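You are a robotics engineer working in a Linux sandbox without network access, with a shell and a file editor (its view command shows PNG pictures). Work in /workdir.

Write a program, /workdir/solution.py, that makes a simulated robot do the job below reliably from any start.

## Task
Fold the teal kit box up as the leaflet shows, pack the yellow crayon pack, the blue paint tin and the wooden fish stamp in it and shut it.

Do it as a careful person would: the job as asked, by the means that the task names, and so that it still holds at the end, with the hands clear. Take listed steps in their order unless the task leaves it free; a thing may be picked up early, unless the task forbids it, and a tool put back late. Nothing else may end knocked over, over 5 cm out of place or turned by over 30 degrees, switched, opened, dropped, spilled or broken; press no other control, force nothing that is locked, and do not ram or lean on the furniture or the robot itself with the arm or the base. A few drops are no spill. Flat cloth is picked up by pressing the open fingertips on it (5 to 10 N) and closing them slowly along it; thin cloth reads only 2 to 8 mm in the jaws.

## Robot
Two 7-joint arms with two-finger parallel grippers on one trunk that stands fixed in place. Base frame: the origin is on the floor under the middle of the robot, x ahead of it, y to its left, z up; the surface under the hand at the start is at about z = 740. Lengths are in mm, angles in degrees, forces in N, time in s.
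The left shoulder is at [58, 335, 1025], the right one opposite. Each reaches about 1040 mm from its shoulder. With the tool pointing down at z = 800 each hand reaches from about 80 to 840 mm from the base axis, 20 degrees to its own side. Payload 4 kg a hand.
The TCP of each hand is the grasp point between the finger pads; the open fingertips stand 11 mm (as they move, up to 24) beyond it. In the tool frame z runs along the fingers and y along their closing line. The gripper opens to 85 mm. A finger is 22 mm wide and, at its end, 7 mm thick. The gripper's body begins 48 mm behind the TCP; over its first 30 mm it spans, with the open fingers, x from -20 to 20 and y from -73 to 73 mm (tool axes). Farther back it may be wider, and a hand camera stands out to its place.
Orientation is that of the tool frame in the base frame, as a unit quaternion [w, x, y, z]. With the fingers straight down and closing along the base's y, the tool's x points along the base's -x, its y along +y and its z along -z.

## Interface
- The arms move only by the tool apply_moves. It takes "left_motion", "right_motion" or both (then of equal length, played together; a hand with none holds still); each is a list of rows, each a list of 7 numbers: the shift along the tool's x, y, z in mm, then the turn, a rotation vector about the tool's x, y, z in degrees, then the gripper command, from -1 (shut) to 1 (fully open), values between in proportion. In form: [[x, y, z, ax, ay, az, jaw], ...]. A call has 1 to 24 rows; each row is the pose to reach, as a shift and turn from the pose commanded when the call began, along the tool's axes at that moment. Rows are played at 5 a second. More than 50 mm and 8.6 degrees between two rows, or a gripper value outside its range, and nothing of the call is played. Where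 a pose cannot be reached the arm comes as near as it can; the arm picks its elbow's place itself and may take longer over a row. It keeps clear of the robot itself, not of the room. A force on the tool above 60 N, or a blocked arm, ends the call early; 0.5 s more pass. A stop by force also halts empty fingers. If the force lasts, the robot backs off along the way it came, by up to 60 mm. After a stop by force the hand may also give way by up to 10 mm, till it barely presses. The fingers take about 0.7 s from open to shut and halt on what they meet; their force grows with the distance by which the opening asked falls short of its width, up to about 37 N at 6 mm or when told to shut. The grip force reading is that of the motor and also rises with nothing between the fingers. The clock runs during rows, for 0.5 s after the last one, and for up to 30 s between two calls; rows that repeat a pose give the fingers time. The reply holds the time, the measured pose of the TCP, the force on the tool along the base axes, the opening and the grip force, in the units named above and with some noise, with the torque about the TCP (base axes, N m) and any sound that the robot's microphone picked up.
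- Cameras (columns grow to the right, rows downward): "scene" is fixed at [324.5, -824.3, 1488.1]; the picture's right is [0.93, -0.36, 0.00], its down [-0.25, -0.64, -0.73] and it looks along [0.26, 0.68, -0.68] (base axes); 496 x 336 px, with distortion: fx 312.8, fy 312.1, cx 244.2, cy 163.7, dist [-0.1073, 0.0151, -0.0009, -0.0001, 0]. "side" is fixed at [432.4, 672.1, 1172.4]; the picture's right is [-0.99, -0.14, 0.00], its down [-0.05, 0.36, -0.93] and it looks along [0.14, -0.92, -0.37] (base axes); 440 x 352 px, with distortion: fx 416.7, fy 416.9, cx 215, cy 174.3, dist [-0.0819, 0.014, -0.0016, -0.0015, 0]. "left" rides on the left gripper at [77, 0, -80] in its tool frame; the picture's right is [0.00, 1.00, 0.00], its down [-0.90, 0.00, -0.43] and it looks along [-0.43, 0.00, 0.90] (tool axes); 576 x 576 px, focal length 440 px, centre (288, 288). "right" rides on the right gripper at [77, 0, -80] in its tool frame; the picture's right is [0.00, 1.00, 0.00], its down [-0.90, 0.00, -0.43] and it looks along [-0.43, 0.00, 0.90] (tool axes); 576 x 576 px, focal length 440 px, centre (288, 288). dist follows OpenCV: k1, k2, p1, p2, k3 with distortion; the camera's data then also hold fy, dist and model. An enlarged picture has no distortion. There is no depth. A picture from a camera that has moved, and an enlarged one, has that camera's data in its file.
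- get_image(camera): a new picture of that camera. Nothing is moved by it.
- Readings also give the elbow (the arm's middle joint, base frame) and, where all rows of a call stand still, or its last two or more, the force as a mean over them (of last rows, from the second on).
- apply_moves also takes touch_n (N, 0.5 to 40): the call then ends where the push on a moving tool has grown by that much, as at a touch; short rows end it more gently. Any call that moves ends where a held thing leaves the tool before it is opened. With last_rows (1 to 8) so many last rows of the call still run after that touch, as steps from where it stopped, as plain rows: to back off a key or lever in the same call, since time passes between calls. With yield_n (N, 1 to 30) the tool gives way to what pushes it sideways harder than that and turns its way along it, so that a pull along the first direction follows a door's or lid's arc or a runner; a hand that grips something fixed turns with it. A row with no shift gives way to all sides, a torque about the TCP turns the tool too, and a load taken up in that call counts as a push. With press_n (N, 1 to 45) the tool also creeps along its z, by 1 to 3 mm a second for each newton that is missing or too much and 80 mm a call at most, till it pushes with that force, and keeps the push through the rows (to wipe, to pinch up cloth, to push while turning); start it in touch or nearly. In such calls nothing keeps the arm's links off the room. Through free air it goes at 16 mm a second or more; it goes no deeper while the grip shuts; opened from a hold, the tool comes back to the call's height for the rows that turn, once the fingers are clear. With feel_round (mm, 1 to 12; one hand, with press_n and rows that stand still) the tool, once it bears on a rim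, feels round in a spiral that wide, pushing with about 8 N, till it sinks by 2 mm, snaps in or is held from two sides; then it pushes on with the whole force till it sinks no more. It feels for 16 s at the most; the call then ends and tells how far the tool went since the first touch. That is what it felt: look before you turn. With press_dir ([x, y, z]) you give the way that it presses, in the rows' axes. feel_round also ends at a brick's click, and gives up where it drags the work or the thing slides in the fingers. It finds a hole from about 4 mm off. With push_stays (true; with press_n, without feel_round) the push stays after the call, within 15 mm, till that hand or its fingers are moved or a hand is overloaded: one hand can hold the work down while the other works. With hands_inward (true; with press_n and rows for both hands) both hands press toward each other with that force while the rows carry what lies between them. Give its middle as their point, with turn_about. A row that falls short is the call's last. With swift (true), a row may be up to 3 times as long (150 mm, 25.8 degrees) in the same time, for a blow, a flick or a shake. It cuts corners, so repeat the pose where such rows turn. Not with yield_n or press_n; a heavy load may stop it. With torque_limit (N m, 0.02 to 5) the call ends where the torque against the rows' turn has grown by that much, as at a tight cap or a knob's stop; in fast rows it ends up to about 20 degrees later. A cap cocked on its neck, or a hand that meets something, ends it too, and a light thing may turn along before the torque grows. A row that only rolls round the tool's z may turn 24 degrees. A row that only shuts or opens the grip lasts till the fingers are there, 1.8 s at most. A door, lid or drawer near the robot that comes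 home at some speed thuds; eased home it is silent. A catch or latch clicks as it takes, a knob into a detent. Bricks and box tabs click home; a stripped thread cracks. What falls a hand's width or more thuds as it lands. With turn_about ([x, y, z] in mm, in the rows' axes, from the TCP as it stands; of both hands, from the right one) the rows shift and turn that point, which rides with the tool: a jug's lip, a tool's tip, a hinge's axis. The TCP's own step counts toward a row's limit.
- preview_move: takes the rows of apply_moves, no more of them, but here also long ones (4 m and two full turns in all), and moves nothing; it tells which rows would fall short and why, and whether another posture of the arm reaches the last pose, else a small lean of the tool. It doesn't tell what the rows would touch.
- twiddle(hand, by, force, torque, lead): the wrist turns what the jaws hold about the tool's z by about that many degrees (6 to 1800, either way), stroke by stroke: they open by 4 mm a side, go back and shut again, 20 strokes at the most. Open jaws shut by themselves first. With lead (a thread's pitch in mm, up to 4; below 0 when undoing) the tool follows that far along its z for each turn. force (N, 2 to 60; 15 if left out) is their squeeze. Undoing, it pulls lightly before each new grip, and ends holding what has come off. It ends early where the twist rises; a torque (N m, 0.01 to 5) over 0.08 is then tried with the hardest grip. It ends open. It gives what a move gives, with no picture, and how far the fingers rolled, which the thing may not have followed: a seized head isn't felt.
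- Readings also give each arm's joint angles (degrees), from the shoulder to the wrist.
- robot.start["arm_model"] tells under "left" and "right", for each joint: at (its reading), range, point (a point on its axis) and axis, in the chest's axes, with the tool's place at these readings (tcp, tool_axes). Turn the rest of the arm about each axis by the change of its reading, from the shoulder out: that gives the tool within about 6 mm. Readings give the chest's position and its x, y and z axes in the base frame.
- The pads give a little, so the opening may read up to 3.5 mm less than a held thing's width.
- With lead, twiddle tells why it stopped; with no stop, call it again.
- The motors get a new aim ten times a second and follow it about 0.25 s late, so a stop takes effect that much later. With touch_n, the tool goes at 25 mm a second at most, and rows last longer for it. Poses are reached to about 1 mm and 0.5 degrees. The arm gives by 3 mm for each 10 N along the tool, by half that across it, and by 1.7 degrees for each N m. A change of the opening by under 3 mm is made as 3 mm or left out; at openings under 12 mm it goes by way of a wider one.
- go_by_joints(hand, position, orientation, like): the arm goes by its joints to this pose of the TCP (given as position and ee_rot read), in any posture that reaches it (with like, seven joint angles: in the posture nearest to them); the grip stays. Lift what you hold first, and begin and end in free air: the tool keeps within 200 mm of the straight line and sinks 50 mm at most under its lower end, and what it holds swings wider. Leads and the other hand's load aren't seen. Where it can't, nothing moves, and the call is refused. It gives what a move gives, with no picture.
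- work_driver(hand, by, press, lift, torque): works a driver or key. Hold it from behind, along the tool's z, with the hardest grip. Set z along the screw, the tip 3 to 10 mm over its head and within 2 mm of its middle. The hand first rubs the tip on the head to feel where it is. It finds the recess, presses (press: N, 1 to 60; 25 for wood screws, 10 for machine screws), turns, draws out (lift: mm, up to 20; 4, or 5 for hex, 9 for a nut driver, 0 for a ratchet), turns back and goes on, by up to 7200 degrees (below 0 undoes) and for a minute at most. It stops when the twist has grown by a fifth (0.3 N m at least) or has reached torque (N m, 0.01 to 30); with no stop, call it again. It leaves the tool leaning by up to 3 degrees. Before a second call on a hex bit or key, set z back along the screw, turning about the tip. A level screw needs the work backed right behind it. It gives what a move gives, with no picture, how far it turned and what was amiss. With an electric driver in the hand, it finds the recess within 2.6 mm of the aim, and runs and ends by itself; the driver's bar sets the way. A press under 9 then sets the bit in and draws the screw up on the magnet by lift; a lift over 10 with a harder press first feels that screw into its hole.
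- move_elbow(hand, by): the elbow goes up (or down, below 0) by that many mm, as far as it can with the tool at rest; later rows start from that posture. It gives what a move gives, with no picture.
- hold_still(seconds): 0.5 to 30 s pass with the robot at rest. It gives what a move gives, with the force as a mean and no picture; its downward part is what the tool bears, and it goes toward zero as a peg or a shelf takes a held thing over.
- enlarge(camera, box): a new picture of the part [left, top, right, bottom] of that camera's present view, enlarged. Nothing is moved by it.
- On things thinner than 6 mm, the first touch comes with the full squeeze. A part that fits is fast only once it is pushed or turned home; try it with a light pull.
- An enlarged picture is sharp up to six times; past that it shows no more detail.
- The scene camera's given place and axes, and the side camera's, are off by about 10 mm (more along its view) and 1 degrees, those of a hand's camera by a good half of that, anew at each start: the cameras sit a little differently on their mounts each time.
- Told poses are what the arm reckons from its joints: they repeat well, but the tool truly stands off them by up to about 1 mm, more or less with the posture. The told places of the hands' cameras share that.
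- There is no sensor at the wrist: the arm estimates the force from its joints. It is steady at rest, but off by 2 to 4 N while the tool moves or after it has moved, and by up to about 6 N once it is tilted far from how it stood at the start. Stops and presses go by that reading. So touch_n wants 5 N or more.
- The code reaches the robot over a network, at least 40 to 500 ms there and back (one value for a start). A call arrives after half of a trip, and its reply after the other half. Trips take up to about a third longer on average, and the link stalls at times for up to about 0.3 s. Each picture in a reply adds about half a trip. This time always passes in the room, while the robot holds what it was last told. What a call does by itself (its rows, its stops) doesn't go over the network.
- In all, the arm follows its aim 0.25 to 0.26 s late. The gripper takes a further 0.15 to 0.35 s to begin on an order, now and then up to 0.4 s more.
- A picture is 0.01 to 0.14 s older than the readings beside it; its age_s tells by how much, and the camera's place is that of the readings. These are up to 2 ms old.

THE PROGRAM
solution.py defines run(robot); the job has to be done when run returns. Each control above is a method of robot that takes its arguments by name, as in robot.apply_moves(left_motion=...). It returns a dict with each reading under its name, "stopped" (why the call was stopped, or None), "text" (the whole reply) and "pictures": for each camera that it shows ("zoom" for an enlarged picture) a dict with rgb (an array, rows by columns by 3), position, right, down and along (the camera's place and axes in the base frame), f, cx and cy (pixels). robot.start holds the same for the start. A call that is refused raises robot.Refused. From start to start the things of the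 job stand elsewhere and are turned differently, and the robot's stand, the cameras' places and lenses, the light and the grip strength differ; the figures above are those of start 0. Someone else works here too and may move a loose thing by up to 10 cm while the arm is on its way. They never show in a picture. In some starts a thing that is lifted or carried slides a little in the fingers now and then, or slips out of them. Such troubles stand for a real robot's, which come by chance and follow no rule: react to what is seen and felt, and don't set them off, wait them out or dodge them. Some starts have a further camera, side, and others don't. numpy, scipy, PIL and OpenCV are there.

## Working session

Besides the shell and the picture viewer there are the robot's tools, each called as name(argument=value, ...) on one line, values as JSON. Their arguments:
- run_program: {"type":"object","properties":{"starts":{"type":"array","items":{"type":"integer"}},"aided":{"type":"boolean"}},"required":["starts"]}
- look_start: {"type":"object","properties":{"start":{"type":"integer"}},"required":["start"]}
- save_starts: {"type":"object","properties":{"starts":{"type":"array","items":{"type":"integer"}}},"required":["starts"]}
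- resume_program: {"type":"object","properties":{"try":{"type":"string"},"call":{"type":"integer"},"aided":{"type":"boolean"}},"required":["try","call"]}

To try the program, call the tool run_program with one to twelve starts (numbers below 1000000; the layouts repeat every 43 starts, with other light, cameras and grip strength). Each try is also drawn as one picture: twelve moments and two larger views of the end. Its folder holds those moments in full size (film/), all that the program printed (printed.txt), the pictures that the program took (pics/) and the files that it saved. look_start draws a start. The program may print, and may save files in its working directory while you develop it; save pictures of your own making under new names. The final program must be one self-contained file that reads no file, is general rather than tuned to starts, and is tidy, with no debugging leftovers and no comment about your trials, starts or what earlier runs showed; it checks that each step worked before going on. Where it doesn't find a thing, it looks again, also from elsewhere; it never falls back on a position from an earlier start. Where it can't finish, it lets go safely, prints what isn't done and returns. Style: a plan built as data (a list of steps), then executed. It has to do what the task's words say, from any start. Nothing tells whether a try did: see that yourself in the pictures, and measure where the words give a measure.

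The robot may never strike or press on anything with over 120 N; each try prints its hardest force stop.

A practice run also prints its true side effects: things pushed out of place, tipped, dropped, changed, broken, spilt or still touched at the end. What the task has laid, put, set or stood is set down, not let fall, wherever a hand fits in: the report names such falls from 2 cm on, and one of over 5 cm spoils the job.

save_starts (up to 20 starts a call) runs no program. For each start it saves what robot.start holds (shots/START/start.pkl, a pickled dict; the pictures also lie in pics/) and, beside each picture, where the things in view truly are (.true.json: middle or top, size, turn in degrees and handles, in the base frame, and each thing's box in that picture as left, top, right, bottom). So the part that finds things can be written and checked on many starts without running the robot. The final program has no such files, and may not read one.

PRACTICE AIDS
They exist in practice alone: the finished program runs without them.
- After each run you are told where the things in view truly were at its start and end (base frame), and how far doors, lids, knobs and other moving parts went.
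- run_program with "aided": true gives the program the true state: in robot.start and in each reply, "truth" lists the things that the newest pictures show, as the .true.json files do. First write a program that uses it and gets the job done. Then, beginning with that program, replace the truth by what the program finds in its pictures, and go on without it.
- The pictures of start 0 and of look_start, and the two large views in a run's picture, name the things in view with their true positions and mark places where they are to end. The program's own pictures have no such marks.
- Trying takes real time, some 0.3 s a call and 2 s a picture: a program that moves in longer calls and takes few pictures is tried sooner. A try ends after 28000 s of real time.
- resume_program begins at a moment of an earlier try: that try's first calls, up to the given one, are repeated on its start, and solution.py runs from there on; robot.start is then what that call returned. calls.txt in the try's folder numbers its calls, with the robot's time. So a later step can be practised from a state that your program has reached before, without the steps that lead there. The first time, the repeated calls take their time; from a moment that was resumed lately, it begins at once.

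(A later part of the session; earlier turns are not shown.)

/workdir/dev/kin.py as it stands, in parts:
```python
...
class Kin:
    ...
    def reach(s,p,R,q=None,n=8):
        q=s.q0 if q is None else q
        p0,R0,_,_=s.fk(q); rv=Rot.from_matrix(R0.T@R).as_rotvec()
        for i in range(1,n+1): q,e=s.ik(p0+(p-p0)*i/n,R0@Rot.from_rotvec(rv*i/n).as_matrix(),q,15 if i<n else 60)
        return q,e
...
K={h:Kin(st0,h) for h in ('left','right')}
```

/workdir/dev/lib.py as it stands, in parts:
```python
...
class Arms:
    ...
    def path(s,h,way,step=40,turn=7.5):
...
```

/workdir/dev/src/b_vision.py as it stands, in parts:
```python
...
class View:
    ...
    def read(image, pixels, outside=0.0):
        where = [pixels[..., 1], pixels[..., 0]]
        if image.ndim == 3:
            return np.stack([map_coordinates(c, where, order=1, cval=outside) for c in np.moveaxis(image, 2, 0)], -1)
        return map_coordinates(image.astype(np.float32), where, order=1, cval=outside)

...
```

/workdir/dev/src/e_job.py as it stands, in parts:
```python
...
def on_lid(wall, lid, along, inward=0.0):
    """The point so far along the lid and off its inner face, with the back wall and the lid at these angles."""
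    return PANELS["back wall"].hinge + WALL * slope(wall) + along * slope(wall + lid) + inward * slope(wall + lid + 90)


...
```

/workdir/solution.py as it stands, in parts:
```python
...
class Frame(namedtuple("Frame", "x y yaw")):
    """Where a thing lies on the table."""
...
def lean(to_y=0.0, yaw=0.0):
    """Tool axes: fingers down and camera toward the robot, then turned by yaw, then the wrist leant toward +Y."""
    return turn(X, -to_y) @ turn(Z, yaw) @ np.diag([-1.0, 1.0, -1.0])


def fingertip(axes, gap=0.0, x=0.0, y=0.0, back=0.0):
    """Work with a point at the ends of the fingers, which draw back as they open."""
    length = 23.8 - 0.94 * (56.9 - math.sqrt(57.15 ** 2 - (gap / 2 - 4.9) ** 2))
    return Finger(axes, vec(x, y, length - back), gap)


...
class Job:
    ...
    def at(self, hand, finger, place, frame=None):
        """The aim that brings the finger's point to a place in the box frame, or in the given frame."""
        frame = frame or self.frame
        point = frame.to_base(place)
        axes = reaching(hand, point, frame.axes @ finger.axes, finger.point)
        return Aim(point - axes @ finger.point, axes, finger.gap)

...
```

run_program(starts=[1,33,22,13], aided=true)

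```text
start 1: the program ran to its end; ended at 148 s after 74 calls; force stops 0; side effects: none; picture: runs/044_start1/film.png
truly, at the start (base frame, mm): teal kit box middle [589.0, -253.0, 741.0], turned -166.0 degrees; yellow crayon pack middle [706.0, 66.0, 757.0], turned -93.0 degrees; teal kit box inside top [589.0, -255.0, 743.0], turned -166.0 degrees; blue paint tin middle [621.0, 70.0, 757.0], turned -93.0 degrees; wooden fish stamp middle [539.0, 74.0, 758.0], turned -93.0 degrees; teal kit box right side middle [474.0, -282.0, 741.0], turned to -0.0 degrees (shut 90.0, open 0.0); teal kit box right front ear middle [445.0, -163.0, 741.0], turned to -0.0 degrees (shut 90.0, open 0.0); teal kit box front wall middle [559.0, -134.0, 741.0], turned to -0.0 degrees (shut 90.0, open 0.0); teal kit box right back ear middle [504.0, -401.0, 741.0], turned to 0.0 degrees (shut 90.0, open 0.0); teal kit box wall top middle [552.0, -105.0, 741.0], turned to -0.0 degrees (shut 90.0, open 0.0); teal kit box back wall middle [619.0, -373.0, 741.0], turned to -0.0 degrees (shut 90.0, open 0.0); teal kit box inner wall middle [545.0, -76.0, 741.0], turned to -0.0 degrees (shut 90.0, open 0.0); teal kit box left side middle [704.0, -225.0, 741.0], turned to 0.0 degrees (shut 90.0, open 0.0); teal kit box left front ear middle [674.0, -106.0, 741.0], turned to -0.0 degrees (shut 90.0, open 0.0); goods board middle [621.0, 70.0, 744.0], turned -93.0 degrees; teal kit box left back ear middle [733.0, -343.0, 741.0], turned to 0.0 degrees (shut 90.0, open 0.0)
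truly, at the end (base frame, mm): teal kit box middle [603.0, -259.0, 741.0], turned -165.0 degrees; yellow crayon pack middle [706.0, 66.0, 757.0], turned -93.0 degrees; teal kit box inside top [603.0, -261.0, 743.0], turned -165.0 degrees; blue paint tin middle [621.0, 70.0, 757.0], turned -93.0 degrees; wooden fish stamp middle [539.0, 74.0, 758.0], turned -93.0 degrees; teal kit box inner wall middle [557.0, -82.0, 742.0], turned to -0.0 degrees (shut 90.0, open 0.0); teal kit box front wall middle [572.0, -140.0, 742.0], turned to 0.2 degrees (shut 90.0, open 0.0); goods board middle [621.0, 70.0, 744.0], turned -93.0 degrees; teal kit box wall top middle [564.0, -111.0, 742.0], turned to -0.0 degrees (shut 90.0, open 0.0); teal kit box right front ear middle [458.0, -170.0, 742.0], turned to 0.0 degrees (shut 90.0, open 0.0); teal kit box left side middle [717.0, -229.0, 742.0], turned to 0.3 degrees (shut 90.0, open 0.0); teal kit box right side middle [489.0, -289.0, 742.0], turned to 0.0 degrees (shut 90.0, open 0.0); teal kit box left front ear middle [686.0, -111.0, 742.0], turned to 0.1 degrees (shut 90.0, open 0.0); teal kit box back wall middle [634.0, -378.0, 741.0], turned to 0.0 degrees (shut 90.0, open 0.0); teal kit box left back ear middle [748.0, -348.0, 742.0], turned to 0.2 degrees (shut 90.0, open 0.0); teal kit box right back ear middle [520.0, -407.0, 742.0], turned to 0.1 degrees (shut 90.0, open 0.0)
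truly, parts that move: teal kit box right side turns from 90 (shut) to 0 (open) degrees: -0 at the start, -0 to 0.1 on the way, 0 at the end; teal kit box right front ear turns from 90 (shut) to 0 (open) degrees: -0 at the start, -0 to -0 on the way, 0 at the end; teal kit box front wall turns from 90 (shut) to 0 (open) degrees: -0 at the start, -0 to 0.2 on the way, 0.2 at the end; teal kit box right back ear turns from 90 (shut) to 0 (open) degrees: 0 at the start, 0 to 0.1 on the way, 0.1 at the end; teal kit box wall top turns from 90 (shut) to 0 (open) degrees: -0 at the start, -0 to -0 on the way, -0 at the end; teal kit box back wall turns from 90 (shut) to 0 (open) degrees: -0 at the start, -0 to 0.1 on the way, 0 at the end; teal kit box inner wall turns from 90 (shut) to 0 (open) degrees: -0 at the start, -0 to -0 on the way, -0 at the end; teal kit box left side turns from 90 (shut) to 0 (open) degrees: 0 at the start, 0 to 0.3 on the way, 0.3 at the end
 -1.   0.7] g0 r:[ -55.4 -259.9  213.3] F[1.3 1.2 0.7] g85  box[-1.9  0.6] -0.2 TEXT['right hand out of reach, approached as far as the arm can: row 12 (row 12: joint 6, 7 at its end (1 is at the shoulder); short by 9.0 mm and 2.0 degrees)']
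    [20] 34 fold:736>bend:715  l:[28.2 17.5  6.1] F[0.6 0.5 2.8] g0 r:[-157.7   -0.1   -3.6] F[-2.1 -0.1  2.1] g0  box[ 0.6 -2. ] -0.2 TEXT['stopped in row 9 (left hand): the arm was blocked (hand on something outside); the commanded pose is now the measured one']
fold the near side up: the move was stopped: stopped in row 9 (left hand): the arm was blocked (hand on something outside); the commanded pose is now the measured one
    [25] 44 fold:734>hold:544>stand:571  l:[ 24.1  20.2 121.3] F[ 1.   0.2 -0.5] g0 r:[ -55.2 -260.   212.9] F[ 1.4  1.9 -0.6] g85  box[-1.3  0.5] -0.0 TEXT['right hand out of reach, approached as far as the arm can: row 12 (row 12: joint 6, 7 at its end (1 is at the shoulder); short by 9.0 mm and 2.0 degrees)']
    [45] 92 fold:734>hold:544>stand:571  l:[ 26.2  20.6 119.2] F[ 1.3 -2.1  0.2] g0 r:[ -51.3 -255.7  214.2] F[1.5 1.6 0.8] g85  box[-1.5  0.1] 0.3 TEXT['right hand out of reach, approached as far as the arm can: row 12 (row 12: joint 6, 7 at its end (1 is at the shoulder); short by 13.0 mm and 3.0 degrees)']
    [55] 111 fold:736>bend:715  l:[28.6 18.1  6.4] F[-0.5  0.2  2.6] g0 r:[-154.9   -0.6    0.5] F[-1.8  2.1  3.6] g0  box[ 0.9 -2.6] 0.3 TEXT['stopped in row 9 (left hand): the arm was blocked; the commanded pose is now the measured one']
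fold the near side up: the move was stopped: stopped in row 9 (left hand): the arm was blocked; the commanded pose is now the measured one
    [60] 122 fold:734>hold:544>stand:571  l:[ 24.4  19.5 121.2] F[ 1.9 -1.5 -0.1] g0 r:[ -54.5 -257.1  215.8] F[ 1.7  1.  -0.2] g85  box[-1.7  0.2] 0.4 TEXT['right hand out of reach, approached as far as the arm can: row 12 (row 12: joint 6, 7 at its end (1 is at the shoulder); short by 11.0 mm and 3.0 degrees)']
    [70] 140 fold:736>bend:715  l:[27.  17.9  6.1] F[1.6 2.6 3.2] g0 r:[-155.2   -0.7    0.7] F[-2.3  0.8  4.5] g0  box[-0.  -1.3] 0.4 TEXT['stopped in row 9 (left hand): the arm was blocked; the commanded pose is now the measured one']
fold the near side up: the move was stopped: stopped in row 9 (left hand): the arm was blocked; the commanded pose is now the measured one
[74] t=147 fold the near side up x4 FAILED | share 0.91 [ 604.9 -258.9   14.6] err[ 1.9 -0.3] -0.4 est: nS=0 |  box[-1.9  0.3] 0.4

start 33: the program ran to its end; ended at 98 s after 42 calls; force stops 0; side effects: none; picture: runs/044_start33/film.png
truly, at the start (base frame, mm): teal kit box middle [521.0, -269.0, 741.0], turned 161.0 degrees; yellow crayon pack middle [617.0, 63.0, 757.0], turned -91.0 degrees; teal kit box inside top [520.0, -270.0, 743.0], turned 161.0 degrees; blue paint tin middle [532.0, 64.0, 757.0], turned -91.0 degrees; wooden fish stamp middle [449.0, 65.0, 758.0], turned -91.0 degrees; teal kit box right side middle [409.0, -230.0, 741.0], turned to 0.0 degrees (shut 90.0, open 0.0); teal kit box back wall middle [480.0, -385.0, 741.0], turned to -0.0 degrees (shut 90.0, open 0.0); teal kit box right back ear middle [369.0, -346.0, 741.0], turned to 0.0 degrees (shut 90.0, open 0.0); goods board middle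 [532.0, 64.0, 744.0], turned -91.0 degrees; teal kit box left side middle [632.0, -308.0, 741.0], turned to -0.0 degrees (shut 90.0, open 0.0); teal kit box left back ear middle [592.0, -423.0, 741.0], turned to 0.0 degrees (shut 90.0, open 0.0); teal kit box front wall middle [561.0, -152.0, 741.0], turned to -0.0 degrees (shut 90.0, open 0.0); teal kit box right front ear middle [450.0, -114.0, 741.0], turned to -0.0 degrees (shut 90.0, open 0.0); teal kit box lid middle [441.0, -497.0, 741.0], turned to -0.0 degrees (shut 90.0, open 0.0); teal kit box right lid wing middle [338.0, -465.0, 741.0], turned to 0.0 degrees (shut 90.0, open 0.0); teal kit box wall top middle [571.0, -124.0, 741.0], turned to -0.0 degrees (shut 90.0, open 0.0)
truly, at the end (base frame, mm): teal kit box middle [489.0, -246.0, 742.0], turned 180.0 degrees; yellow crayon pack middle [617.0, 63.0, 757.0], turned -91.0 degrees; teal kit box inside top [489.0, -247.0, 743.0], turned 180.0 degrees; blue paint tin middle [532.0, 64.0, 757.0], turned -91.0 degrees; wooden fish stamp middle [449.0, 65.0, 758.0], turned -91.0 degrees; goods board middle [532.0, 64.0, 744.0], turned -91.0 degrees; teal kit box inner wall middle [489.0, -63.0, 742.0], turned to 0.0 degrees (shut 90.0, open 0.0); teal kit box right side middle [397.0, -246.0, 768.0], turned to 89.9 degrees (shut 90.0, open 0.0); teal kit box right front ear middle [379.0, -129.0, 768.0], turned to -38.1 degrees (shut 90.0, open 0.0); teal kit box wall top middle [489.0, -92.0, 742.0], turned to 0.0 degrees (shut 90.0, open 0.0); teal kit box front wall middle [489.0, -122.0, 742.0], turned to 0.2 degrees (shut 90.0, open 0.0); teal kit box left side middle [607.0, -246.0, 742.0], turned to 0.1 degrees (shut 90.0, open 0.0); teal kit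 box left front ear middle [607.0, -123.0, 742.0], turned to 0.2 degrees (shut 90.0, open 0.0); teal kit box right back ear middle [379.0, -362.0, 768.0], turned to -38.0 degrees (shut 90.0, open 0.0); teal kit box back wall middle [489.0, -369.0, 742.0], turned to -0.3 degrees (shut 90.0, open 0.0); teal kit box left back ear middle [607.0, -368.0, 742.0], turned to 0.1 degrees (shut 90.0, open 0.0)
truly, parts that move: teal kit box right side turns from 90 (shut) to 0 (open) degrees: 0 at the start, 0 to 159 on the way, 89.9 at the end; teal kit box back wall turns from 90 (shut) to 0 (open) degrees: -0 at the start, -0.3 to 0.1 on the way, -0.3 at the end; teal kit box right back ear turns from 90 (shut) to 0 (open) degrees: 0 at the start, -72 to 0.1 on the way, -38 at the end; teal kit box left side turns from 90 (shut) to 0 (open) degrees: -0 at the start, -0 to 0.1 on the way, 0.1 at the end; teal kit box left back ear turns from 90 (shut) to 0 (open) degrees: 0 at the start, 0 to 0.1 on the way, 0.1 at the end; teal kit box front wall turns from 90 (shut) to 0 (open) degrees: -0 at the start, -0 to 0.2 on the way, 0.2 at the end; teal kit box right front ear turns from 90 (shut) to 0 (open) degrees: -0 at the start, -72 to -0 on the way, -38.1 at the end; teal kit box lid turns from 90 (shut) to 0 (open) degrees: -0 at the start, -0 to 0.2 on the way, 0.2 at the end
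[9] t=11 find the blank x1 ok | share 0.92 [ 521.5 -270.3  -19. ] err[ 0.9 -1.1] 0.0 est:  |  box[-0.9  1.1] -0.0
[28] t=63 fold the near side up x1 ok | share 0.85 [ 522.3 -271.2  -19. ] err[ 0.7 -1.1] 0.0 est: nS=91 | nS=91 nBE=-38 nFE=-38 box[-0.7  1.1] -0.0
[42] t=97 slide the blank within reach x1 ok | share 0.86 [ 489.5 -246.9    0.2] err[ 0.5 -0.9] 0.2 est: nS=90 | nS=90 nBE=-38 nFE=-38 box[-0.5  0.9] -0.2

start 22: the program ran to its end; ended at 193 s after 84 calls; force stops 0; side effects: none; picture: runs/044_start22/film.png
truly, at the start (base frame, mm): teal kit box middle [602.0, -109.0, 741.0], turned 148.0 degrees; yellow crayon pack middle [680.0, 230.0, 757.0], turned -82.0 degrees; teal kit box inside top [601.0, -110.0, 743.0], turned 148.0 degrees; blue paint tin middle [596.0, 217.0, 757.0], turned -82.0 degrees; wooden fish stamp middle [513.0, 205.0, 758.0], turned -82.0 degrees; teal kit box right back ear middle [436.0, -149.0, 741.0], turned to 0.0 degrees (shut 90.0, open 0.0); goods board middle [596.0, 217.0, 744.0], turned -82.0 degrees; teal kit box right side middle [502.0, -45.0, 741.0], turned to 0.0 degrees (shut 90.0, open 0.0); teal kit box back wall middle [536.0, -213.0, 741.0], turned to -0.0 degrees (shut 90.0, open 0.0); teal kit box right lid wing middle [379.0, -258.0, 741.0], turned to 0.0 degrees (shut 90.0, open 0.0); teal kit box lid middle [473.0, -312.0, 741.0], turned to -0.0 degrees (shut 90.0, open 0.0); teal kit box right front ear middle [567.0, 58.0, 741.0], turned to -0.0 degrees (shut 90.0, open 0.0); teal kit box left back ear middle [636.0, -275.0, 741.0], turned to 0.0 degrees (shut 90.0, open 0.0); teal kit box left lid wing middle [562.0, -373.0, 741.0], turned to 0.0 degrees (shut 90.0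, open 0.0); teal kit box lid flap middle [412.0, -408.0, 741.0], turned to 0.0 degrees (shut 90.0, open 0.0); teal kit box left side middle [701.0, -172.0, 741.0], turned to -0.0 degrees (shut 90.0, open 0.0)
truly, at the end (base frame, mm): teal kit box middle [518.0, -108.0, 741.0], turned 180.0 degrees; yellow crayon pack middle [680.0, 230.0, 757.0], turned -82.0 degrees; teal kit box inside top [518.0, -110.0, 743.0], turned 180.0 degrees; blue paint tin middle [596.0, 217.0, 757.0], turned -82.0 degrees; wooden fish stamp middle [513.0, 205.0, 758.0], turned -82.0 degrees; teal kit box right side middle [427.0, -108.0, 768.0], turned to 89.8 degrees (shut 90.0, open 0.0); teal kit box inner wall middle [518.0, 74.0, 742.0], turned to -0.0 degrees (shut 90.0, open 0.0); goods board middle [596.0, 217.0, 744.0], turned -82.0 degrees; teal kit box right front ear middle [410.0, 9.0, 768.0], turned to -35.4 degrees (shut 90.0, open 0.0); teal kit box front wall middle [518.0, 15.0, 742.0], turned to 0.0 degrees (shut 90.0, open 0.0); teal kit box wall top middle [518.0, 45.0, 742.0], turned to -0.0 degrees (shut 90.0, open 0.0); teal kit box left side middle [637.0, -108.0, 742.0], turned to 0.1 degrees (shut 90.0, open 0.0); teal kit box left front ear middle [636.0, 14.0, 742.0], turned to 0.1 degrees (shut 90.0, open 0.0); teal kit box right back ear middle [410.0, -225.0, 768.0], turned to -35.3 degrees (shut 90.0, open 0.0); teal kit box back wall middle [518.0, -231.0, 741.0], turned to 0.0 degrees (shut 90.0, open 0.0); teal kit box left back ear middle [636.0, -231.0, 742.0], turned to 0.3 degrees (shut 90.0, open 0.0)
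truly, parts that move: teal kit box right back ear turns from 90 (shut) to 0 (open) degrees: 0 at the start, -68.5 to 0.2 on the way, -35.3 at the end; teal kit box right side turns from 90 (shut) to 0 (open) degrees: 0 at the start, 0 to 158 on the way, 89.8 at the end; teal kit box back wall turns from 90 (shut) to 0 (open) degrees: -0 at the start, -0 to 0.1 on the way, 0 at the end; teal kit box right lid wing turns from 90 (shut) to 0 (open) degrees: 0 at the start, 0 to 0 on the way, 0 at the end; teal kit box lid turns from 90 (shut) to 0 (open) degrees: -0 at the start, -0 to -0 on the way, -0 at the end; teal kit box right front ear turns from 90 (shut) to 0 (open) degrees: -0 at the start, -68.5 to 0.1 on the way, -35.4 at the end; teal kit box left back ear turns from 90 (shut) to 0 (open) degrees: 0 at the start, 0 to 0.3 on the way, 0.3 at the end; teal kit box left lid wing turns from 90 (shut) to 0 (open) degrees: 0 at the start, 0 to 0 on the way, 0 at the end
    [7] 11 survey:615>stand:571  l:[-57.6 282.6 206.8] F[0.2 1.1 1.9] g85 r:[  0.2  52.9 250.2] F[-0.7  0.7  1.2] g85  box[1.1 1.9] 1.0 TEXT['left hand out of reach, approached as far as the arm can: row 13 (row 13: joint 7 at its end (1 is at the shoulder); short by 14.0 mm and 6.0 degrees)']
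[9] t=11 find the blank x1 ok | share 0.95 [ 601.8 -109.5  -31.9] err[ 0.1 -0.5] 0.1 est:  |  box[-0.1  0.5] -0.1
    [26] 59 stand_up:750>look:584>stand:571  l:[-34.3 214.4 192.3] F[ 1.2 -0.3  1.5] g85 r:[-75.3  23.4 195.7] F[ 0.6 -0.2 -0.5] g85  box[-0.7  1.4] -0.1 TEXT['left hand out of reach, approached as far as the arm can: row 5 (row 5: joint 7 at its end (1 is at the shoulder); short by 9.0 mm and 1.0 degrees)']
    [45] 107 stand_up:750>look:584>stand:571  l:[-34.5 215.5 195.1] F[1.3 0.1 1.2] g85 r:[-80.5  21.  192.7] F[ 0.9 -1.4 -0.1] g85  box[-0.2  1.3] -0.3 TEXT['left hand out of reach, approached as far as the arm can: row 5 (row 5: joint 7 at its end (1 is at the shoulder); short by 7.0 mm and 1.0 degrees)']
    [64] 153 stand_up:750>look:584>stand:571  l:[-29.6 202.8 189.9] F[1.  1.  1.9] g85 r:[-74.1  23.1 196.7] F[ 0.   0.4 -0.8] g85  box[-1.4  1.6] -0.4 TEXT['left hand out of reach, approached as far as the arm can: row 5 (row 5: joint 7 at its end (1 is at the shoulder); short by 22.0 mm and 2.0 degrees)']
[66] t=153 fold the near side up x3 ok | share 0.66 [ 604.4 -111.1  -31.5] err[ 1.5 -1.6] 0.5 est: nS=91 | nBE=-35 nS=90 nFE=-35 box[-1.5  1.6] -0.5
[84] t=192 slide the blank within reach x1 ok | share 0.91 [ 519.1 -109.4    0.5] err[ 1.1 -1.4] 0.5 est: nS=90 | nBE=-35 nS=90 nFE=-35 box[-1.1  1.4] -0.5

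start 13: the program ran to its end; ended at 115 s after 58 calls; force stops 1, the hardest at 60 N; side effects: none; picture: runs/044_start13/film.png
truly, at the start (base frame, mm): teal kit box middle [559.0, -250.0, 741.0], turned -167.0 degrees; yellow crayon pack middle [622.0, 91.0, 757.0], turned -73.0 degrees; teal kit box inside top [560.0, -252.0, 743.0], turned -167.0 degrees; blue paint tin middle [540.0, 65.0, 757.0], turned -73.0 degrees; wooden fish stamp middle [461.0, 41.0, 758.0], turned -73.0 degrees; teal kit box right side middle [444.0, -276.0, 741.0], turned to 0.0 degrees (shut 90.0, open 0.0); teal kit box right front ear middle [417.0, -156.0, 741.0], turned to -0.0 degrees (shut 90.0, open 0.0); teal kit box front wall middle [532.0, -130.0, 741.0], turned to -0.0 degrees (shut 90.0, open 0.0); teal kit box right back ear middle [471.0, -395.0, 741.0], turned to 0.0 degrees (shut 90.0, open 0.0); teal kit box wall top middle [526.0, -101.0, 741.0], turned to -0.0 degrees (shut 90.0, open 0.0); teal kit box back wall middle [586.0, -370.0, 741.0], turned to -0.0 degrees (shut 90.0, open 0.0); teal kit box inner wall middle [519.0, -72.0, 741.0], turned to -0.0 degrees (shut 90.0, open 0.0); teal kit box left side middle [675.0, -224.0, 741.0], turned to 0.0 degrees (shut 90.0, open 0.0); teal kit box left front ear middle [648.0, -105.0, 741.0], turned to -0.0 degrees (shut 90.0, open 0.0); goods board middle [540.0, 65.0, 744.0], turned -73.0 degrees; teal kit box left back ear middle [701.0, -344.0, 741.0], turned to 0.0 degrees (shut 90.0, open 0.0)
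truly, at the end (base frame, mm): teal kit box middle [489.0, -276.0, 741.0], turned -180.0 degrees; yellow crayon pack middle [622.0, 91.0, 757.0], turned -73.0 degrees; teal kit box inside top [489.0, -277.0, 743.0], turned -180.0 degrees; blue paint tin middle [540.0, 65.0, 757.0], turned -73.0 degrees; wooden fish stamp middle [461.0, 41.0, 758.0], turned -73.0 degrees; goods board middle [540.0, 65.0, 744.0], turned -73.0 degrees; teal kit box inner wall middle [488.0, -93.0, 742.0], turned to -0.0 degrees (shut 90.0, open 0.0); teal kit box right side middle [397.0, -276.0, 768.0], turned to 89.7 degrees (shut 90.0, open 0.0); teal kit box right front ear middle [379.0, -160.0, 768.0], turned to -38.2 degrees (shut 90.0, open 0.0); teal kit box wall top middle [488.0, -123.0, 742.0], turned to -0.1 degrees (shut 90.0, open 0.0); teal kit box front wall middle [488.0, -152.0, 742.0], turned to 0.1 degrees (shut 90.0, open 0.0); teal kit box left side middle [607.0, -275.0, 742.0], turned to 0.2 degrees (shut 90.0, open 0.0); teal kit box left front ear middle [606.0, -153.0, 742.0], turned to 0.1 degrees (shut 90.0, open 0.0); teal kit box right back ear middle [379.0, -392.0, 768.0], turned to -38.2 degrees (shut 90.0, open 0.0); teal kit box back wall middle [489.0, -399.0, 741.0], turned to 0.0 degrees (shut 90.0, open 0.0); teal kit box left back ear middle [607.0, -398.0, 742.0], turned to 0.4 degrees (shut 90.0, open 0.0)
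truly, parts that move: teal kit box right side turns from 90 (shut) to 0 (open) degrees: 0 at the start, 0 to 159.2 on the way, 89.7 at the end; teal kit box right front ear turns from 90 (shut) to 0 (open) degrees: -0 at the start, -72.6 to -0 on the way, -38.2 at the end; teal kit box front wall turns from 90 (shut) to 0 (open) degrees: -0 at the start, -0 to 0.2 on the way, 0.1 at the end; teal kit box right back ear turns from 90 (shut) to 0 (open) degrees: 0 at the start, -72.6 to 0.1 on the way, -38.2 at the end; teal kit box wall top turns from 90 (shut) to 0 (open) degrees: -0 at the start, -0.1 to -0 on the way, -0.1 at the end; teal kit box back wall turns from 90 (shut) to 0 (open) degrees: -0 at the start, -0 to 0.1 on the way, 0 at the end; teal kit box inner wall turns from 90 (shut) to 0 (open) degrees: -0 at the start, -0 to -0 on the way, -0 at the end; teal kit box left side turns from 90 (shut) to 0 (open) degrees: 0 at the start, 0 to 0.2 on the way, 0.2 at the end
    [4] 4 survey:615>stand:571  l:[-46.5 221.8 251.7] F[ 2.5  0.5 -0.4] g85 r:[ -61.1 -277.5  214. ] F[-0.3  1.2 -0.8] g85  box[ 7.8 -6.8] 1.0 TEXT['right hand out of reach, approached as far as the arm can: row 8 (row 8: joint 6, 7 at its end (1 is at the shoulder); short by 19.0 mm and 2.0 degrees)']
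[9] t=8 find the blank x1 ok | share 0.94 [ 560.2 -251.1   12.7] err[ 1.  -1.3] -0.3 est:  |  box[-1.   1.3] 0.3
    [10] 13 fold:734>hold:544>stand:571  l:[ 24.8  20.1 121.4] F[ 0.9  1.  -2.9] g0 r:[ -56.4 -275.7  211.1] F[ 0.   3.4 -0.4] g85  box[-1.   1.3] 0.3 TEXT['right hand out of reach, approached as far as the arm can: row 13 (row 13: joint 6, 7 at its end (1 is at the shoulder); short by 21.0 mm and 5.0 degrees)']
    [20] 33 fold:736>bend:717  l:[29.8 18.5  7.2] F[-0.5  2.5 -1.2] g1 r:[-146.4   -1.1   24.3] F[ 0.3  0.7 -0.4] g0 nS=7 box[ 3.7 -0.7] 0.3 TEXT['stopped in row 12 (left hand): the force on the tool passed its limit at 60 N (the readings are from after the stop); the commanded pose is now the measured one']
fold the near side up: the move was stopped: stopped in row 12 (left hand): the force on the tool passed its limit at 60 N (the readings are from after the stop); the commanded pose is now the measured one
    [25] 44 fold:734>hold:544>stand:571  l:[ 24.1  20.6 119.8] F[ 1.9  2.8 -3.5] g0 r:[ -56.8 -274.4  211.5] F[-0.6  2.2 -0.5] g85  box[-0.9  0.6] 0.2 TEXT['right hand out of reach, approached as far as the arm can: row 13 (row 13: joint 6, 7 at its end (1 is at the shoulder); short by 22.0 mm and 6.0 degrees)']
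[44] t=85 fold the near side up x2 ok | share 0.82 [ 566.6 -252.9   12.7] err[ 0.4 -1. ] -0.3 est: nS=91 | nS=90 nFE=-38 nBE=-38 box[-0.4  1. ] 0.3
[58] t=114 slide the blank within reach x1 ok | share 0.84 [ 489.3 -276.9    0.2] err[ 0.3 -0.9] 0.2 est: nS=90 | nS=90 nFE=-38 nBE=-38 box[-0.3  0.9] -0.2
```

```bash
cd /workdir; ls -ld --time-style=full-iso runs/04[4-9]*/solution.py runs/04[4-9]*/printed.txt
```

```text
-rw-r--r-- 1 agent agent  2987 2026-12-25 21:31:48.373238642 +0000 runs/044_start1/printed.txt
-rw-r--r-- 1 agent agent 53402 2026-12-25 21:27:35.582453658 +0000 runs/044_start1/solution.py
-rw-r--r-- 1 agent agent  1865 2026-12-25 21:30:45.321235982 +0000 runs/044_start13/printed.txt
-rw-r--r-- 1 agent agent 53402 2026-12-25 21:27:35.407170633 +0000 runs/044_start13/solution.py
-rw-r--r-- 1 agent agent  1641 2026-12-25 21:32:42.133240909 +0000 runs/044_start22/printed.txt
-rw-r--r-- 1 agent agent 53402 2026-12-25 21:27:35.157467794 +0000 runs/044_start22/solution.py
-rw-r--r-- 1 agent agent   417 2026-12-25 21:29:57.609233970 +0000 runs/044_start33/printed.txt
-rw-r--r-- 1 agent agent 53402 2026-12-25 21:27:35.669958741 +0000 runs/044_start33/solution.py
```

```bash
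cd /workdir; for s in 1 13 33; do sed -n '/== fold the near side up #1/,/== \(fold the near side up #2\|slide\)/p' runs/044_start$s/moves.txt | grep -v "pic \|stand:\|clear" | cut -c1-170; done;  sed -n '/== fold the near side up #2/,/#3/p' runs/044_start1/moves.txt | grep -v "pic \|stand:\|clear" | cut -c1-170; python3 -c "
import sys; sys.path.insert(0,'dev')
from kin import *
for h in K: print(K[h].rng.T, K[h].q0)"
```

```text
== fold the near side up #1
[11] 16 fold:734>hold:545>descend:535  l:[24.6 18.9 50.4] F[ 0.9 -2.3 -0.2] g0  box[-1.9  0.6] -0.2
[12] 18 fold:734>hold:545>descend:537  l:[26.1 20.5 13.6] F[ 1.5 -2.6  0.1] g0  box[-1.9  0.6] -0.2
[13] 20 fold:734>hold:547  l:[27.6 17.6  5.4] F[-2.6  5.8 23.5] g0  box[-0.4 -1.8] -0.2
[14] 21 fold:734>hold:552  l:[27.7 17.5  5.5] F[-0.9  2.2 28.2] g0  box[-0.4 -1.8] -0.2
[15] 23 fold:734>hold:552  l:[27.7 17.6  5.6] F[ 0.3 -1.  31.1] g0  box[-0.4 -1.8] -0.2
[16] 24 fold:734>hold:552  l:[27.8 17.6  5.7] F[ 0.3 -2.1 32.6] g0  box[-0.4 -1.8] -0.2
   fit 1 share 0.89 [ 593.3 -254.9   14.1] err[ 2.3 -0.5] 0.1 
[18] 28 fold:736>bend:714>descend:535  r:[-161.    -1.1   63.6] F[-0.6 -0.2  1.6] g0  box[-0.4 -1.8] -0.2
[19] 31 fold:736>bend:714>descend:537  r:[-161.7    0.3    6.6] F[-0.4 -0.5  0.2] g0  box[-0.4 -1.8] -0.2
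[20] 34 fold:736>bend:715  l:[28.2 17.5  6.1] F[0.6 0.5 2.8] g0 r:[-157.7   -0.1   -3.6] F[-2.1 -0.1  2.1] g0  box[ 0.6 -2. ] -0.2 TEXT['stopped in row 9 (left hand): the
   fit 2 share 0.93 [ 593.4 -255.2   14. ] err[ 1.3 -0.5] 0.0 nS=0 nFE=0 nBE=0
== fold the near side up #2
== fold the near side up #1
[11] 14 fold:734>hold:545>descend:535  l:[24.7 19.  50.1] F[ 2.4  0.5 -4. ] g0  box[-1.   1.3] 0.3
[12] 16 fold:734>hold:545>descend:537  l:[25.4 20.3 13.2] F[ 0.3  0.2 -2.7] g0  box[-1.   1.3] 0.3
[13] 18 fold:734>hold:547  l:[26.8 18.3  5.8] F[-4.1 10.2 21.4] g0  box[ 0.6 -1.1] 0.3
[14] 20 fold:734>hold:552  l:[26.9 18.4  5.9] F[-1.7  2.9 25.4] g0  box[ 0.6 -1.1] 0.3
[15] 21 fold:734>hold:552  l:[26.8 18.4  6. ] F[-1.5  1.9 29.1] g0  box[ 0.6 -1.1] 0.3
   fit 1 share 0.91 [ 561.3 -253.    12.6] err[ 0.1 -1. ] -0.4 
[17] 25 fold:736>bend:714>descend:535  r:[-161.8   -0.6   64.3] F[0.3 0.5 0.4] g0  box[ 0.6 -1.1] 0.3
[18] 28 fold:736>bend:714>descend:537  r:[-162.4   -0.     6.1] F[ 0.   0.1 -0.1] g0  box[ 0.6 -1.1] 0.3
[19] 30 fold:736>bend:715  l:[27.  18.4  6.1] F[ 4.3 -0.7 26.7] g0 r:[-155.5   -0.5   -0. ] F[-22.5   2.5  15.1] g0  box[ 0.6 -1.1] 0.3
[20] 33 fold:736>bend:717  l:[29.8 18.5  7.2] F[-0.5  2.5 -1.2] g1 r:[-146.4   -1.1   24.3] F[ 0.3  0.7 -0.4] g0 nS=7 box[ 3.7 -0.7] 0.3 TEXT['stopped in row 12 (left han
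   fit 2 share 0.93 [ 565.  -251.4   12.8] err[ 0.9 -0.6] -0.2 nS=6 nFE=0 nBE=0
== fold the near side up #2
== fold the near side up #1
[11] 20 fold:734>hold:545>descend:535  l:[25.6 19.5 51.1] F[ 2.5  5.1 -1.5] g0  box[-0.9  1.1] -0.0
[12] 22 fold:734>hold:545>descend:537  l:[24.6 20.2 12.9] F[ 0.6  2.5 -0.8] g0  box[-0.9  1.1] -0.0
[13] 24 fold:734>hold:547  l:[26.  19.3  5. ] F[-5.8  7.6 24.1] g0  box[0.4 0.5] -0.0
[14] 26 fold:734>hold:552  l:[26.  19.3  5.2] F[-1.7  3.8 29.1] g0  box[0.4 0.5] -0.0
[15] 27 fold:734>hold:552  l:[26.1 19.3  5.2] F[-1.3  2.8 32. ] g0  box[0.4 0.5] -0.0
   fit 1 share 0.93 [ 522.4 -271.9  -19. ] err[ 1.  -1.7] -0.0 
[17] 31 fold:736>bend:714>descend:535  r:[-160.1   -0.7   65.6] F[1.4 1.1 0.9] g0  box[0.4 0.5] -0.0
[18] 34 fold:736>bend:714>descend:537  r:[-162.7   -1.1    6.4] F[-0.6  0.1  0.1] g0  box[0.4 0.5] -0.0
[19] 37 fold:736>bend:715  l:[26.2 19.3  5.3] F[ 7.7 -0.6 29.1] g0 r:[-155.    -0.1    0.4] F[-15.5   0.2  14.6] g0  box[0.4 0.5] -0.0
[20] 42 fold:736>bend:717  l:[26.4 19.4  5.2] F[-0.7  2.2 31.4] g0 r:[-139.     0.2   51.4] F[-0.8 -1.6  0.4] g0 nS=19 box[0.4 0.5] -0.0
[21] 45 fold:736>bend:721  r:[-162.8   -0.2    1.6] F[ 0.3 -0.9  1. ] g0  box[0.4 0.5] -0.0
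[22] 50 fold:736>bend:723  r:[-68.4  -0.2  23.6] F[-12.5  -5.1  23.9] g0 nS=148 nBE=-28 nFE=-28 box[0.4 0.5] -0.0
[23] 54 fold:736>bend:724>wait:486  l:[26.6 19.5  5.2] F[ 0.6  2.  31.2] g0 r:[-64.8   0.1  16.9] F[-5.3 -3.1 10.8] g0 nS=159 nBE=-72 nFE=-72 box[0.4 0.5] -0.0
[24] 58 fold:736>bend:726  r:[-129.6   -0.3   84.1] F[ 0.3 -0.1  0.3] g0 nS=91 nBE=-38 nFE=-38 box[0.4 0.5] -0.0
   fit 2 share 0.85 [ 522.3 -271.2  -19. ] err[ 0.7 -1.1] 0.0 nS=91 nFE=-35 nBE=-35
== slide the blank within reach #1
== fold the near side up #2
[26] 46 fold:734>hold:545>descend:535  l:[25.2 19.5 50.6] F[ 1.6 -1.   0.2] g0  box[-1.3  0.5] -0.0
[27] 48 fold:734>hold:545>descend:537  l:[25.1 20.8 12.3] F[ 1.5 -0.7 -0.1] g0  box[-1.3  0.5] -0.0
[28] 50 fold:734>hold:547  l:[26.8 18.3  5.3] F[-4.7  7.3 25. ] g0  box[-0.8 -1.7] -0.0
[29] 51 fold:734>hold:552  l:[26.8 18.2  5.5] F[-0.6  2.2 29.1] g0  box[-0.8 -1.7] -0.0
[30] 52 fold:734>hold:552  l:[26.8 18.3  5.5] F[ 0.5 -0.9 30.8] g0  box[-0.8 -1.7] -0.0
[31] 54 fold:734>hold:552  l:[26.8 18.3  5.5] F[-0.3  1.8 33.8] g0  box[-0.8 -1.7] -0.0
   fit 1 share 0.90 [ 595.5 -256.8   14. ] err[ 2.5 -0.4] 0.0 nS=0 nFE=0 nBE=0
[33] 56 fold:736>bend:714>descend:535  r:[-162.6   -0.3   64.8] F[0.7 0.6 1.1] g0  box[-0.8 -1.7] -0.0
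[34] 60 fold:736>bend:714>descend:537  r:[-162.6    0.7    6.2] F[0.9 0.7 0.9] g0  box[-0.8 -1.7] -0.0
[35] 62 fold:736>bend:715  l:[27.  18.3  5.6] F[ 5.7 -0.9 31.6] g0 r:[-159.6    0.3   -3.5] F[-23.9   0.7   7.7] g0  box[-0.8 -1.7] -0.0
[36] 67 fold:736>bend:717  l:[27.9 18.5  5.4] F[ 0.2 -0.  33. ] g0 r:[-138.4    0.1   51.6] F[ 0.  -0.3  0.8] g0  box[ 1.1 -2.2] -0.0
[37] 69 fold:736>bend:721  r:[-162.5    0.6    2.3] F[-0.1  0.4  1. ] g0  box[ 1.1 -2.2] -0.0
[38] 74 fold:736>bend:723  r:[-62.8  -0.2  13.5] F[0.9 1.  1.2] g0  box[ 4.3 -1.9] 1.0
[39] 78 fold:736>bend:724>wait:486  l:[29.7 19.   5.7] F[ 1.9 -0.1 32.2] g0 r:[-62.8  -0.3  13.8] F[0.8 0.9 1.3] g0  box[ 4.3 -1.9] 1.0
[40] 81 fold:736>bend:726  r:[-128.8   -0.    85.4] F[0.8 1.2 0.5] g0  box[ 4.3 -1.9] 1.0
   fit 2 share 0.88 [ 599.4 -255.7   14.7] err[ 1.5 -0.1] -0.3 nS=-0 nFE=-15 nBE=0
== fold the near side up #3
[[-175. -126. -175.    2. -175. -117. -175.]
 [ 175.  126.  175.  145.  175.  117.  175.]] [-27.4  32.8 -68.5  81.6  30.4  85.7 140. ]
[[-175. -126. -175.    2. -175. -117. -175.]
 [ 175.  126.  175.  145.  175.  117.  175.]] [-27.4  25.8 -56.2  86.8  21.7  79.  149.7]
```

```bash
cd /workdir; cat > dev/k2.py <<'E'
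import sys; sys.path.insert(0,'dev'); sys.path.insert(0,'.')
from kin import K,np
import solution as S
class J(S.Job):
    def __init__(s,f): s.frame=f
def t(hand,f,finger,place,q=None):
    a=J(S.Frame(*f)).at(hand,finger,np.array(place,float)); q,e=K[hand].reach(a.place,a.axes,q); return q,e
if __name__=='__main__':
    np.set_printoptions(suppress=True,precision=0,linewidth=200)
    for f in ((593,-255,14),(561,-253,13),(522,-271,-19),(667,-201,-12),(579,-87,0),(490,-276,0)):
        for l in (40,28): print(f,l,*t('left',f,S.fingertip(S.lean(l)),(25,20,3)))
        print('   behind',*t('right',f,*S.BEHIND),'aside',*t('left',f,*S.ASIDE))
    for f in ((565,-128,0),(490,-168,0),(490,-100,0)):
        print(f,'wings',*t('left',f,S.fingertip(S.lean(35)),(0,-230,3)))
E
python3 dev/k2.py
```

```text
(593, -255, 14) 40 [ 16.  73. -46.  67.  33.  22. 117.] 2.6064318517548565e-05
(593, -255, 14) 28 [ 24.  73. -43.  53.  33.  41. 114.] 8.207889242235315e-06
   behind [ -45.   81. -119.   39.   81.  117.  175.] 79.5705799242821 aside [-12.  33. -58. 102.  19.  40. 117.] 4.560885772848706e-05
(561, -253, 13) 40 [ 16.  70. -43.  74.  33.  17. 114.] 1.8172250313417453e-05
(561, -253, 13) 28 [ 23.  70. -41.  61.  33.  37. 110.] 6.985700454179736e-06
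   behind [ -51.   81. -117.   48.   75.  117.  175.] 49.76427865647935 aside [-14.  31. -60. 106.  18.  38. 118.] 5.0743717349380863e-05
(522, -271, -19) 40 [ 18.  92. -84.  42.  53.  61. 150.] 0.0005058137134131943
(522, -271, -19) 28 [ 26.  85. -71.  34.  48.  67. 147.] 0.0005830899446945581
   behind [ -94.   67. -102.  100.   43.   85.  151.] 0.0021828941069390933 aside [-11.  64. -83.  67.  43.  80. 145.] 0.0006290468629953565
(667, -201, -12) 40 [  15.   96. -103.   29.   74.   66.  159.] 0.04355853195055845
(667, -201, -12) 28 [ 19.  87. -75.  31.  60.  62. 151.] 0.002371526205851054
   behind [-64.  69. -94.  75.  48.  88. 153.] 0.0012664982395334697 aside [-10.  73. -93.  43.  57.  93. 153.] 6.787662458897391e-05
(579, -87, 0) 40 [-10.  80. -65.  77.  42.  37. 138.] 0.000602507782310053
(579, -87, 0) 28 [ -0.  72. -56.  71.  39.  43. 133.] 0.00026563504103808673
   behind [-59.  66. -95.  85.  45.  85. 152.] 0.0019276944312877108 aside [-43.  54. -82.  92.  34.  65. 141.] 0.0011413479214875833
(490, -276, 0) 40 [ 16.  74. -51.  73.  35.  23. 124.] 8.839859794909515e-05
(490, -276, 0) 28 [ 25.  71. -47.  63.  35.  39. 119.] 2.890760369438794e-05
   behind [ -76.   80. -113.   78.   58.  110.  165.] 0.0015964587893815174 aside [-17.  38. -67. 102.  21.  45. 127.] 0.00022598052196027562
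(565, -128, 0) wings [ 34.  84. -55.  30.  33.  50. 131.] 0.0004840198659260556
(490, -168, 0) wings [ 39.  80. -49.  41.  33.  41. 121.] 5.554691459343336e-05
(490, -100, 0) wings [ 29.  74. -47.  60.  34.  32. 118.] 2.504163799426639e-05
```

```bash
cd /workdir; cat > dev/k3.py <<'E'
from k2 import *
np.set_printoptions(suppress=True,precision=0,linewidth=200)
F=S.fingertip; L=S.lean
for f in ((565,-128,0),(490,-168,0),(490,-100,0),(565,-100,0),(420,-168,0)):
    print(f)
    for l0 in (-50,-40,-30): print('  wing',l0,*t('right',f,F(L(l0,-90),40),S.on_lid(0,0,115,20.5)-87*S.X),*t('right',f,F(L(l0+80,-90),40),S.on_lid(90,-10,115,20.5)-87*S.X))
    for l in (-45,-35,-25): print('  push',l,*t('right',f,F(L(l)),(0,-390,20)),*t('right',f,F(L(l)),(0,-400,200)))
    print('  flap',*t('right',f,F(L(-15)),(0,-390,3)),'left: stop',*t('left',f,F(L(50)),(0,105,30)),*t('left',f,F(L(55)),(0,90,110)))
E
cd dev; python3 - <<'E'
import sys; sys.path.insert(0,'/workdir'); exec(open('k3.py').read().replace('from k2','from k2'))
E
```

```text
(565, -128, 0)
  wing -50 [-51.  62. -23.  89. -22.  64. 139.] 0.0008276642321625518 [34. 34.  2. 89. 25. 75. 47.] 1.1002168350366058e-06
  wing -40 [-45.  55. -19.  95. -22.  56. 137.] 0.0006239011936407163 [39. 40.  4. 86. 29. 82. 42.] 9.207904338439791e-06
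  wing -30 [-38.  48. -14. 100. -22.  49. 134.] 0.0003775861929504934 [44. 46.  6. 82. 33. 88. 40.] 5.329235696689376e-05
  push -45 [ -54.  110. -135.   53.   87.  115.  175.] 14.09178077850291 [ -55.   87. -120.   43.   62.  116.  174.] 0.18641223080699879
  push -35 [ -56.  105. -123.   61.   84.  109.  173.] 0.043530218747229545 [ -56.   83. -116.   50.   64.  114.  171.] 0.033445840354531756
  push -25 [ -57.  100. -115.   69.   84.  104.  167.] 0.008808799239529569 [ -56.   79. -112.   56.   66.  111.  168.] 0.006416237815077357
  flap [ -58.   94. -101.   76.   82.   95.  161.] 0.001383436517749567 left: stop [-24.  84. -73.  91.  46.  31. 141.] 0.0010286026874266275 [-25.  81. -79.  91.  40.  33. 141.] 0.0011505357265604041
(490, -168, 0)
  wing -50 [-62.  61. -26.  96. -14.  63. 142.] 0.001299706092042436 [ 31.  25.  -4. 106.  28.  69.  40.] 2.849769079194757e-07
  wing -40 [-57.  53. -23. 102. -15.  55. 140.] 0.0010705303605890038 [ 37.  31.  -3. 103.  32.  76.  34.] 2.325663315690121e-06
  wing -30 [-50.  46. -18. 108. -16.  46. 138.] 0.0007498098122000626 [ 42.  38.  -1. 100.  35.  83.  29.] 1.6705169341009714e-05
  push -45 [ -65.  111. -129.   61.   80.  117.  175.] 13.605208021446822 [ -66.   87. -117.   53.   55.  117.  174.] 0.39530384459216467
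  push -35 [ -68.  106. -119.   70.   79.  111.  173.] 0.03446471410990558 [ -67.   84. -115.   60.   59.  114.  171.] 0.020216458125650223
  push -25 [ -69.  101. -113.   78.   81.  106.  167.] 0.010549275708188482 [ -67.   80. -112.   66.   62.  111.  168.] 0.0045177520348868025
  flap [ -69.   95. -102.   86.   82.   98.  162.] 0.0023933358945198617 left: stop [-18.  75. -61. 104.  42.  12. 135.] 0.0004437289380674203 [-21.  72. -70. 104.  36.  16. 136.] 0.0005754390768241233
(490, -100, 0)
  wing -50 [-59.  59. -28. 105. -18.  53. 141.] 0.0014238109231382472 [38. 30. -4. 98. 25. 75. 37.] 8.814647996394807e-07
  wing -40 [-52.  51. -24. 111. -20.  46. 140.] 0.001093273487909874 [44. 36. -2. 94. 28. 83. 32.] 8.72291356251327e-06
  wing -30 [-44.  44. -19. 116. -21.  39. 137.] 0.0006700670148549021 [49. 42.  1. 90. 30. 90. 30.] 5.5259260235432264e-05
  push -45 [ -67.  111. -120.   74.   73.  108.  168.] 0.012037648442161509 [ -67.   89. -117.   67.   52.  109.  163.] 0.0008815841730712863
  push -35 [ -68.  105. -113.   82.   74.  102.  163.] 0.00508197458685384 [ -67.   84. -114.   72.   55.  107.  161.] 0.0005125155626208086
  push -25 [ -69.   96. -103.   88.   73.   94.  158.] 0.0003987278945546273 [ -67.   78. -109.   77.   57.  104.  158.] 0.00016733324693174215
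  flap [-67.  83. -86.  95.  70.  79. 155.] 0.0005482863594261272 left: stop [-29.  78. -66. 107.  45.  19. 138.] 0.0008761133897229243 [-31.  75. -74. 107.  39.  22. 139.] 0.0010079719749186062
(565, -100, 0)
  wing -50 [-49.  61. -24.  93. -23.  60. 139.] 0.0008564837361424183 [37. 36.  2. 86. 23. 77. 46.] 1.8889462350182577e-06
  wing -40 [-43.  54. -20.  98. -24.  53. 137.] 0.0006180861519409163 [42. 42.  4. 82. 28. 85. 42.] 1.5550525846555442e-05
  wing -30 [-35.  47. -14. 103. -24.  46. 133.] 0.0003458202167604693 [46. 48.  7. 77. 31. 91. 40.] 8.523043246032045e-05
  push -45 [ -55.  109. -129.   58.   81.  111.  174.] 0.06768802099287968 [ -56.   88. -120.   50.   59.  113.  169.] 0.01789803868106823
  push -35 [ -57.  105. -121.   66.   81.  106.  168.] 0.012781364320519876 [ -56.   84. -115.   55.   62.  110.  166.] 0.004343483833671467
  push -25 [ -58.   99. -110.   73.   80.  100.  163.] 0.0031364030798426896 [ -56.   79. -110.   61.   63.  108.  164.] 0.0014927636338959525
  flap [-58.  90. -94.  79.  76.  89. 158.] 0.00013686343707715724 left: stop [-27.  86. -74.  92.  47.  34. 142.] 0.0011135076775611616 [-29.  82. -80.  92.  42.  36. 142.] 0.0012537812410531898
(420, -168, 0)
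  wing -50 [-72.  59. -29. 105.  -8.  59. 143.] 0.0017799815539637986 [ 31.  20. -12. 116.  28.  69.  32.] 4.334580783109521e-07
  wing -40 [-67.  51. -26. 112.  -9.  50. 142.] 0.001526490883987885 [ 38.  27. -10. 113.  31.  76.  25.] 1.3801197190189352e-06
  wing -30 [-60.  43. -22. 119. -11.  41. 141.] 0.0011471430128696643 [ 44.  34.  -8. 109.  33.  83.  20.] 1.1089356889024965e-05
  push -45 [ -77.  110. -118.   73.   70.  113.  175.] 2.440983068084762 [ -77.   89. -116.   66.   50.  115.  170.] 0.011799334382083774
  push -35 [ -78.  106. -115.   82.   74.  110.  170.] 0.015016290347366552 [ -77.   84. -115.   73.   54.  113.  168.] 0.0030924465520249375
  push -25 [ -78.  101. -110.   90.   76.  105.  164.] 0.007128395183132966 [ -77.   80. -113.   79.   57.  110.  165.] 0.0015356266690053082
  flap [-79.  93. -99.  98.  78.  94. 159.] 0.0008434176258784182 left: stop [-14.  67. -53. 117.  39.  -3. 132.] 8.444224233738535e-05 [-19.  65. -64. 117.  34.   2. 134.] 6.124589109127091e-05
```

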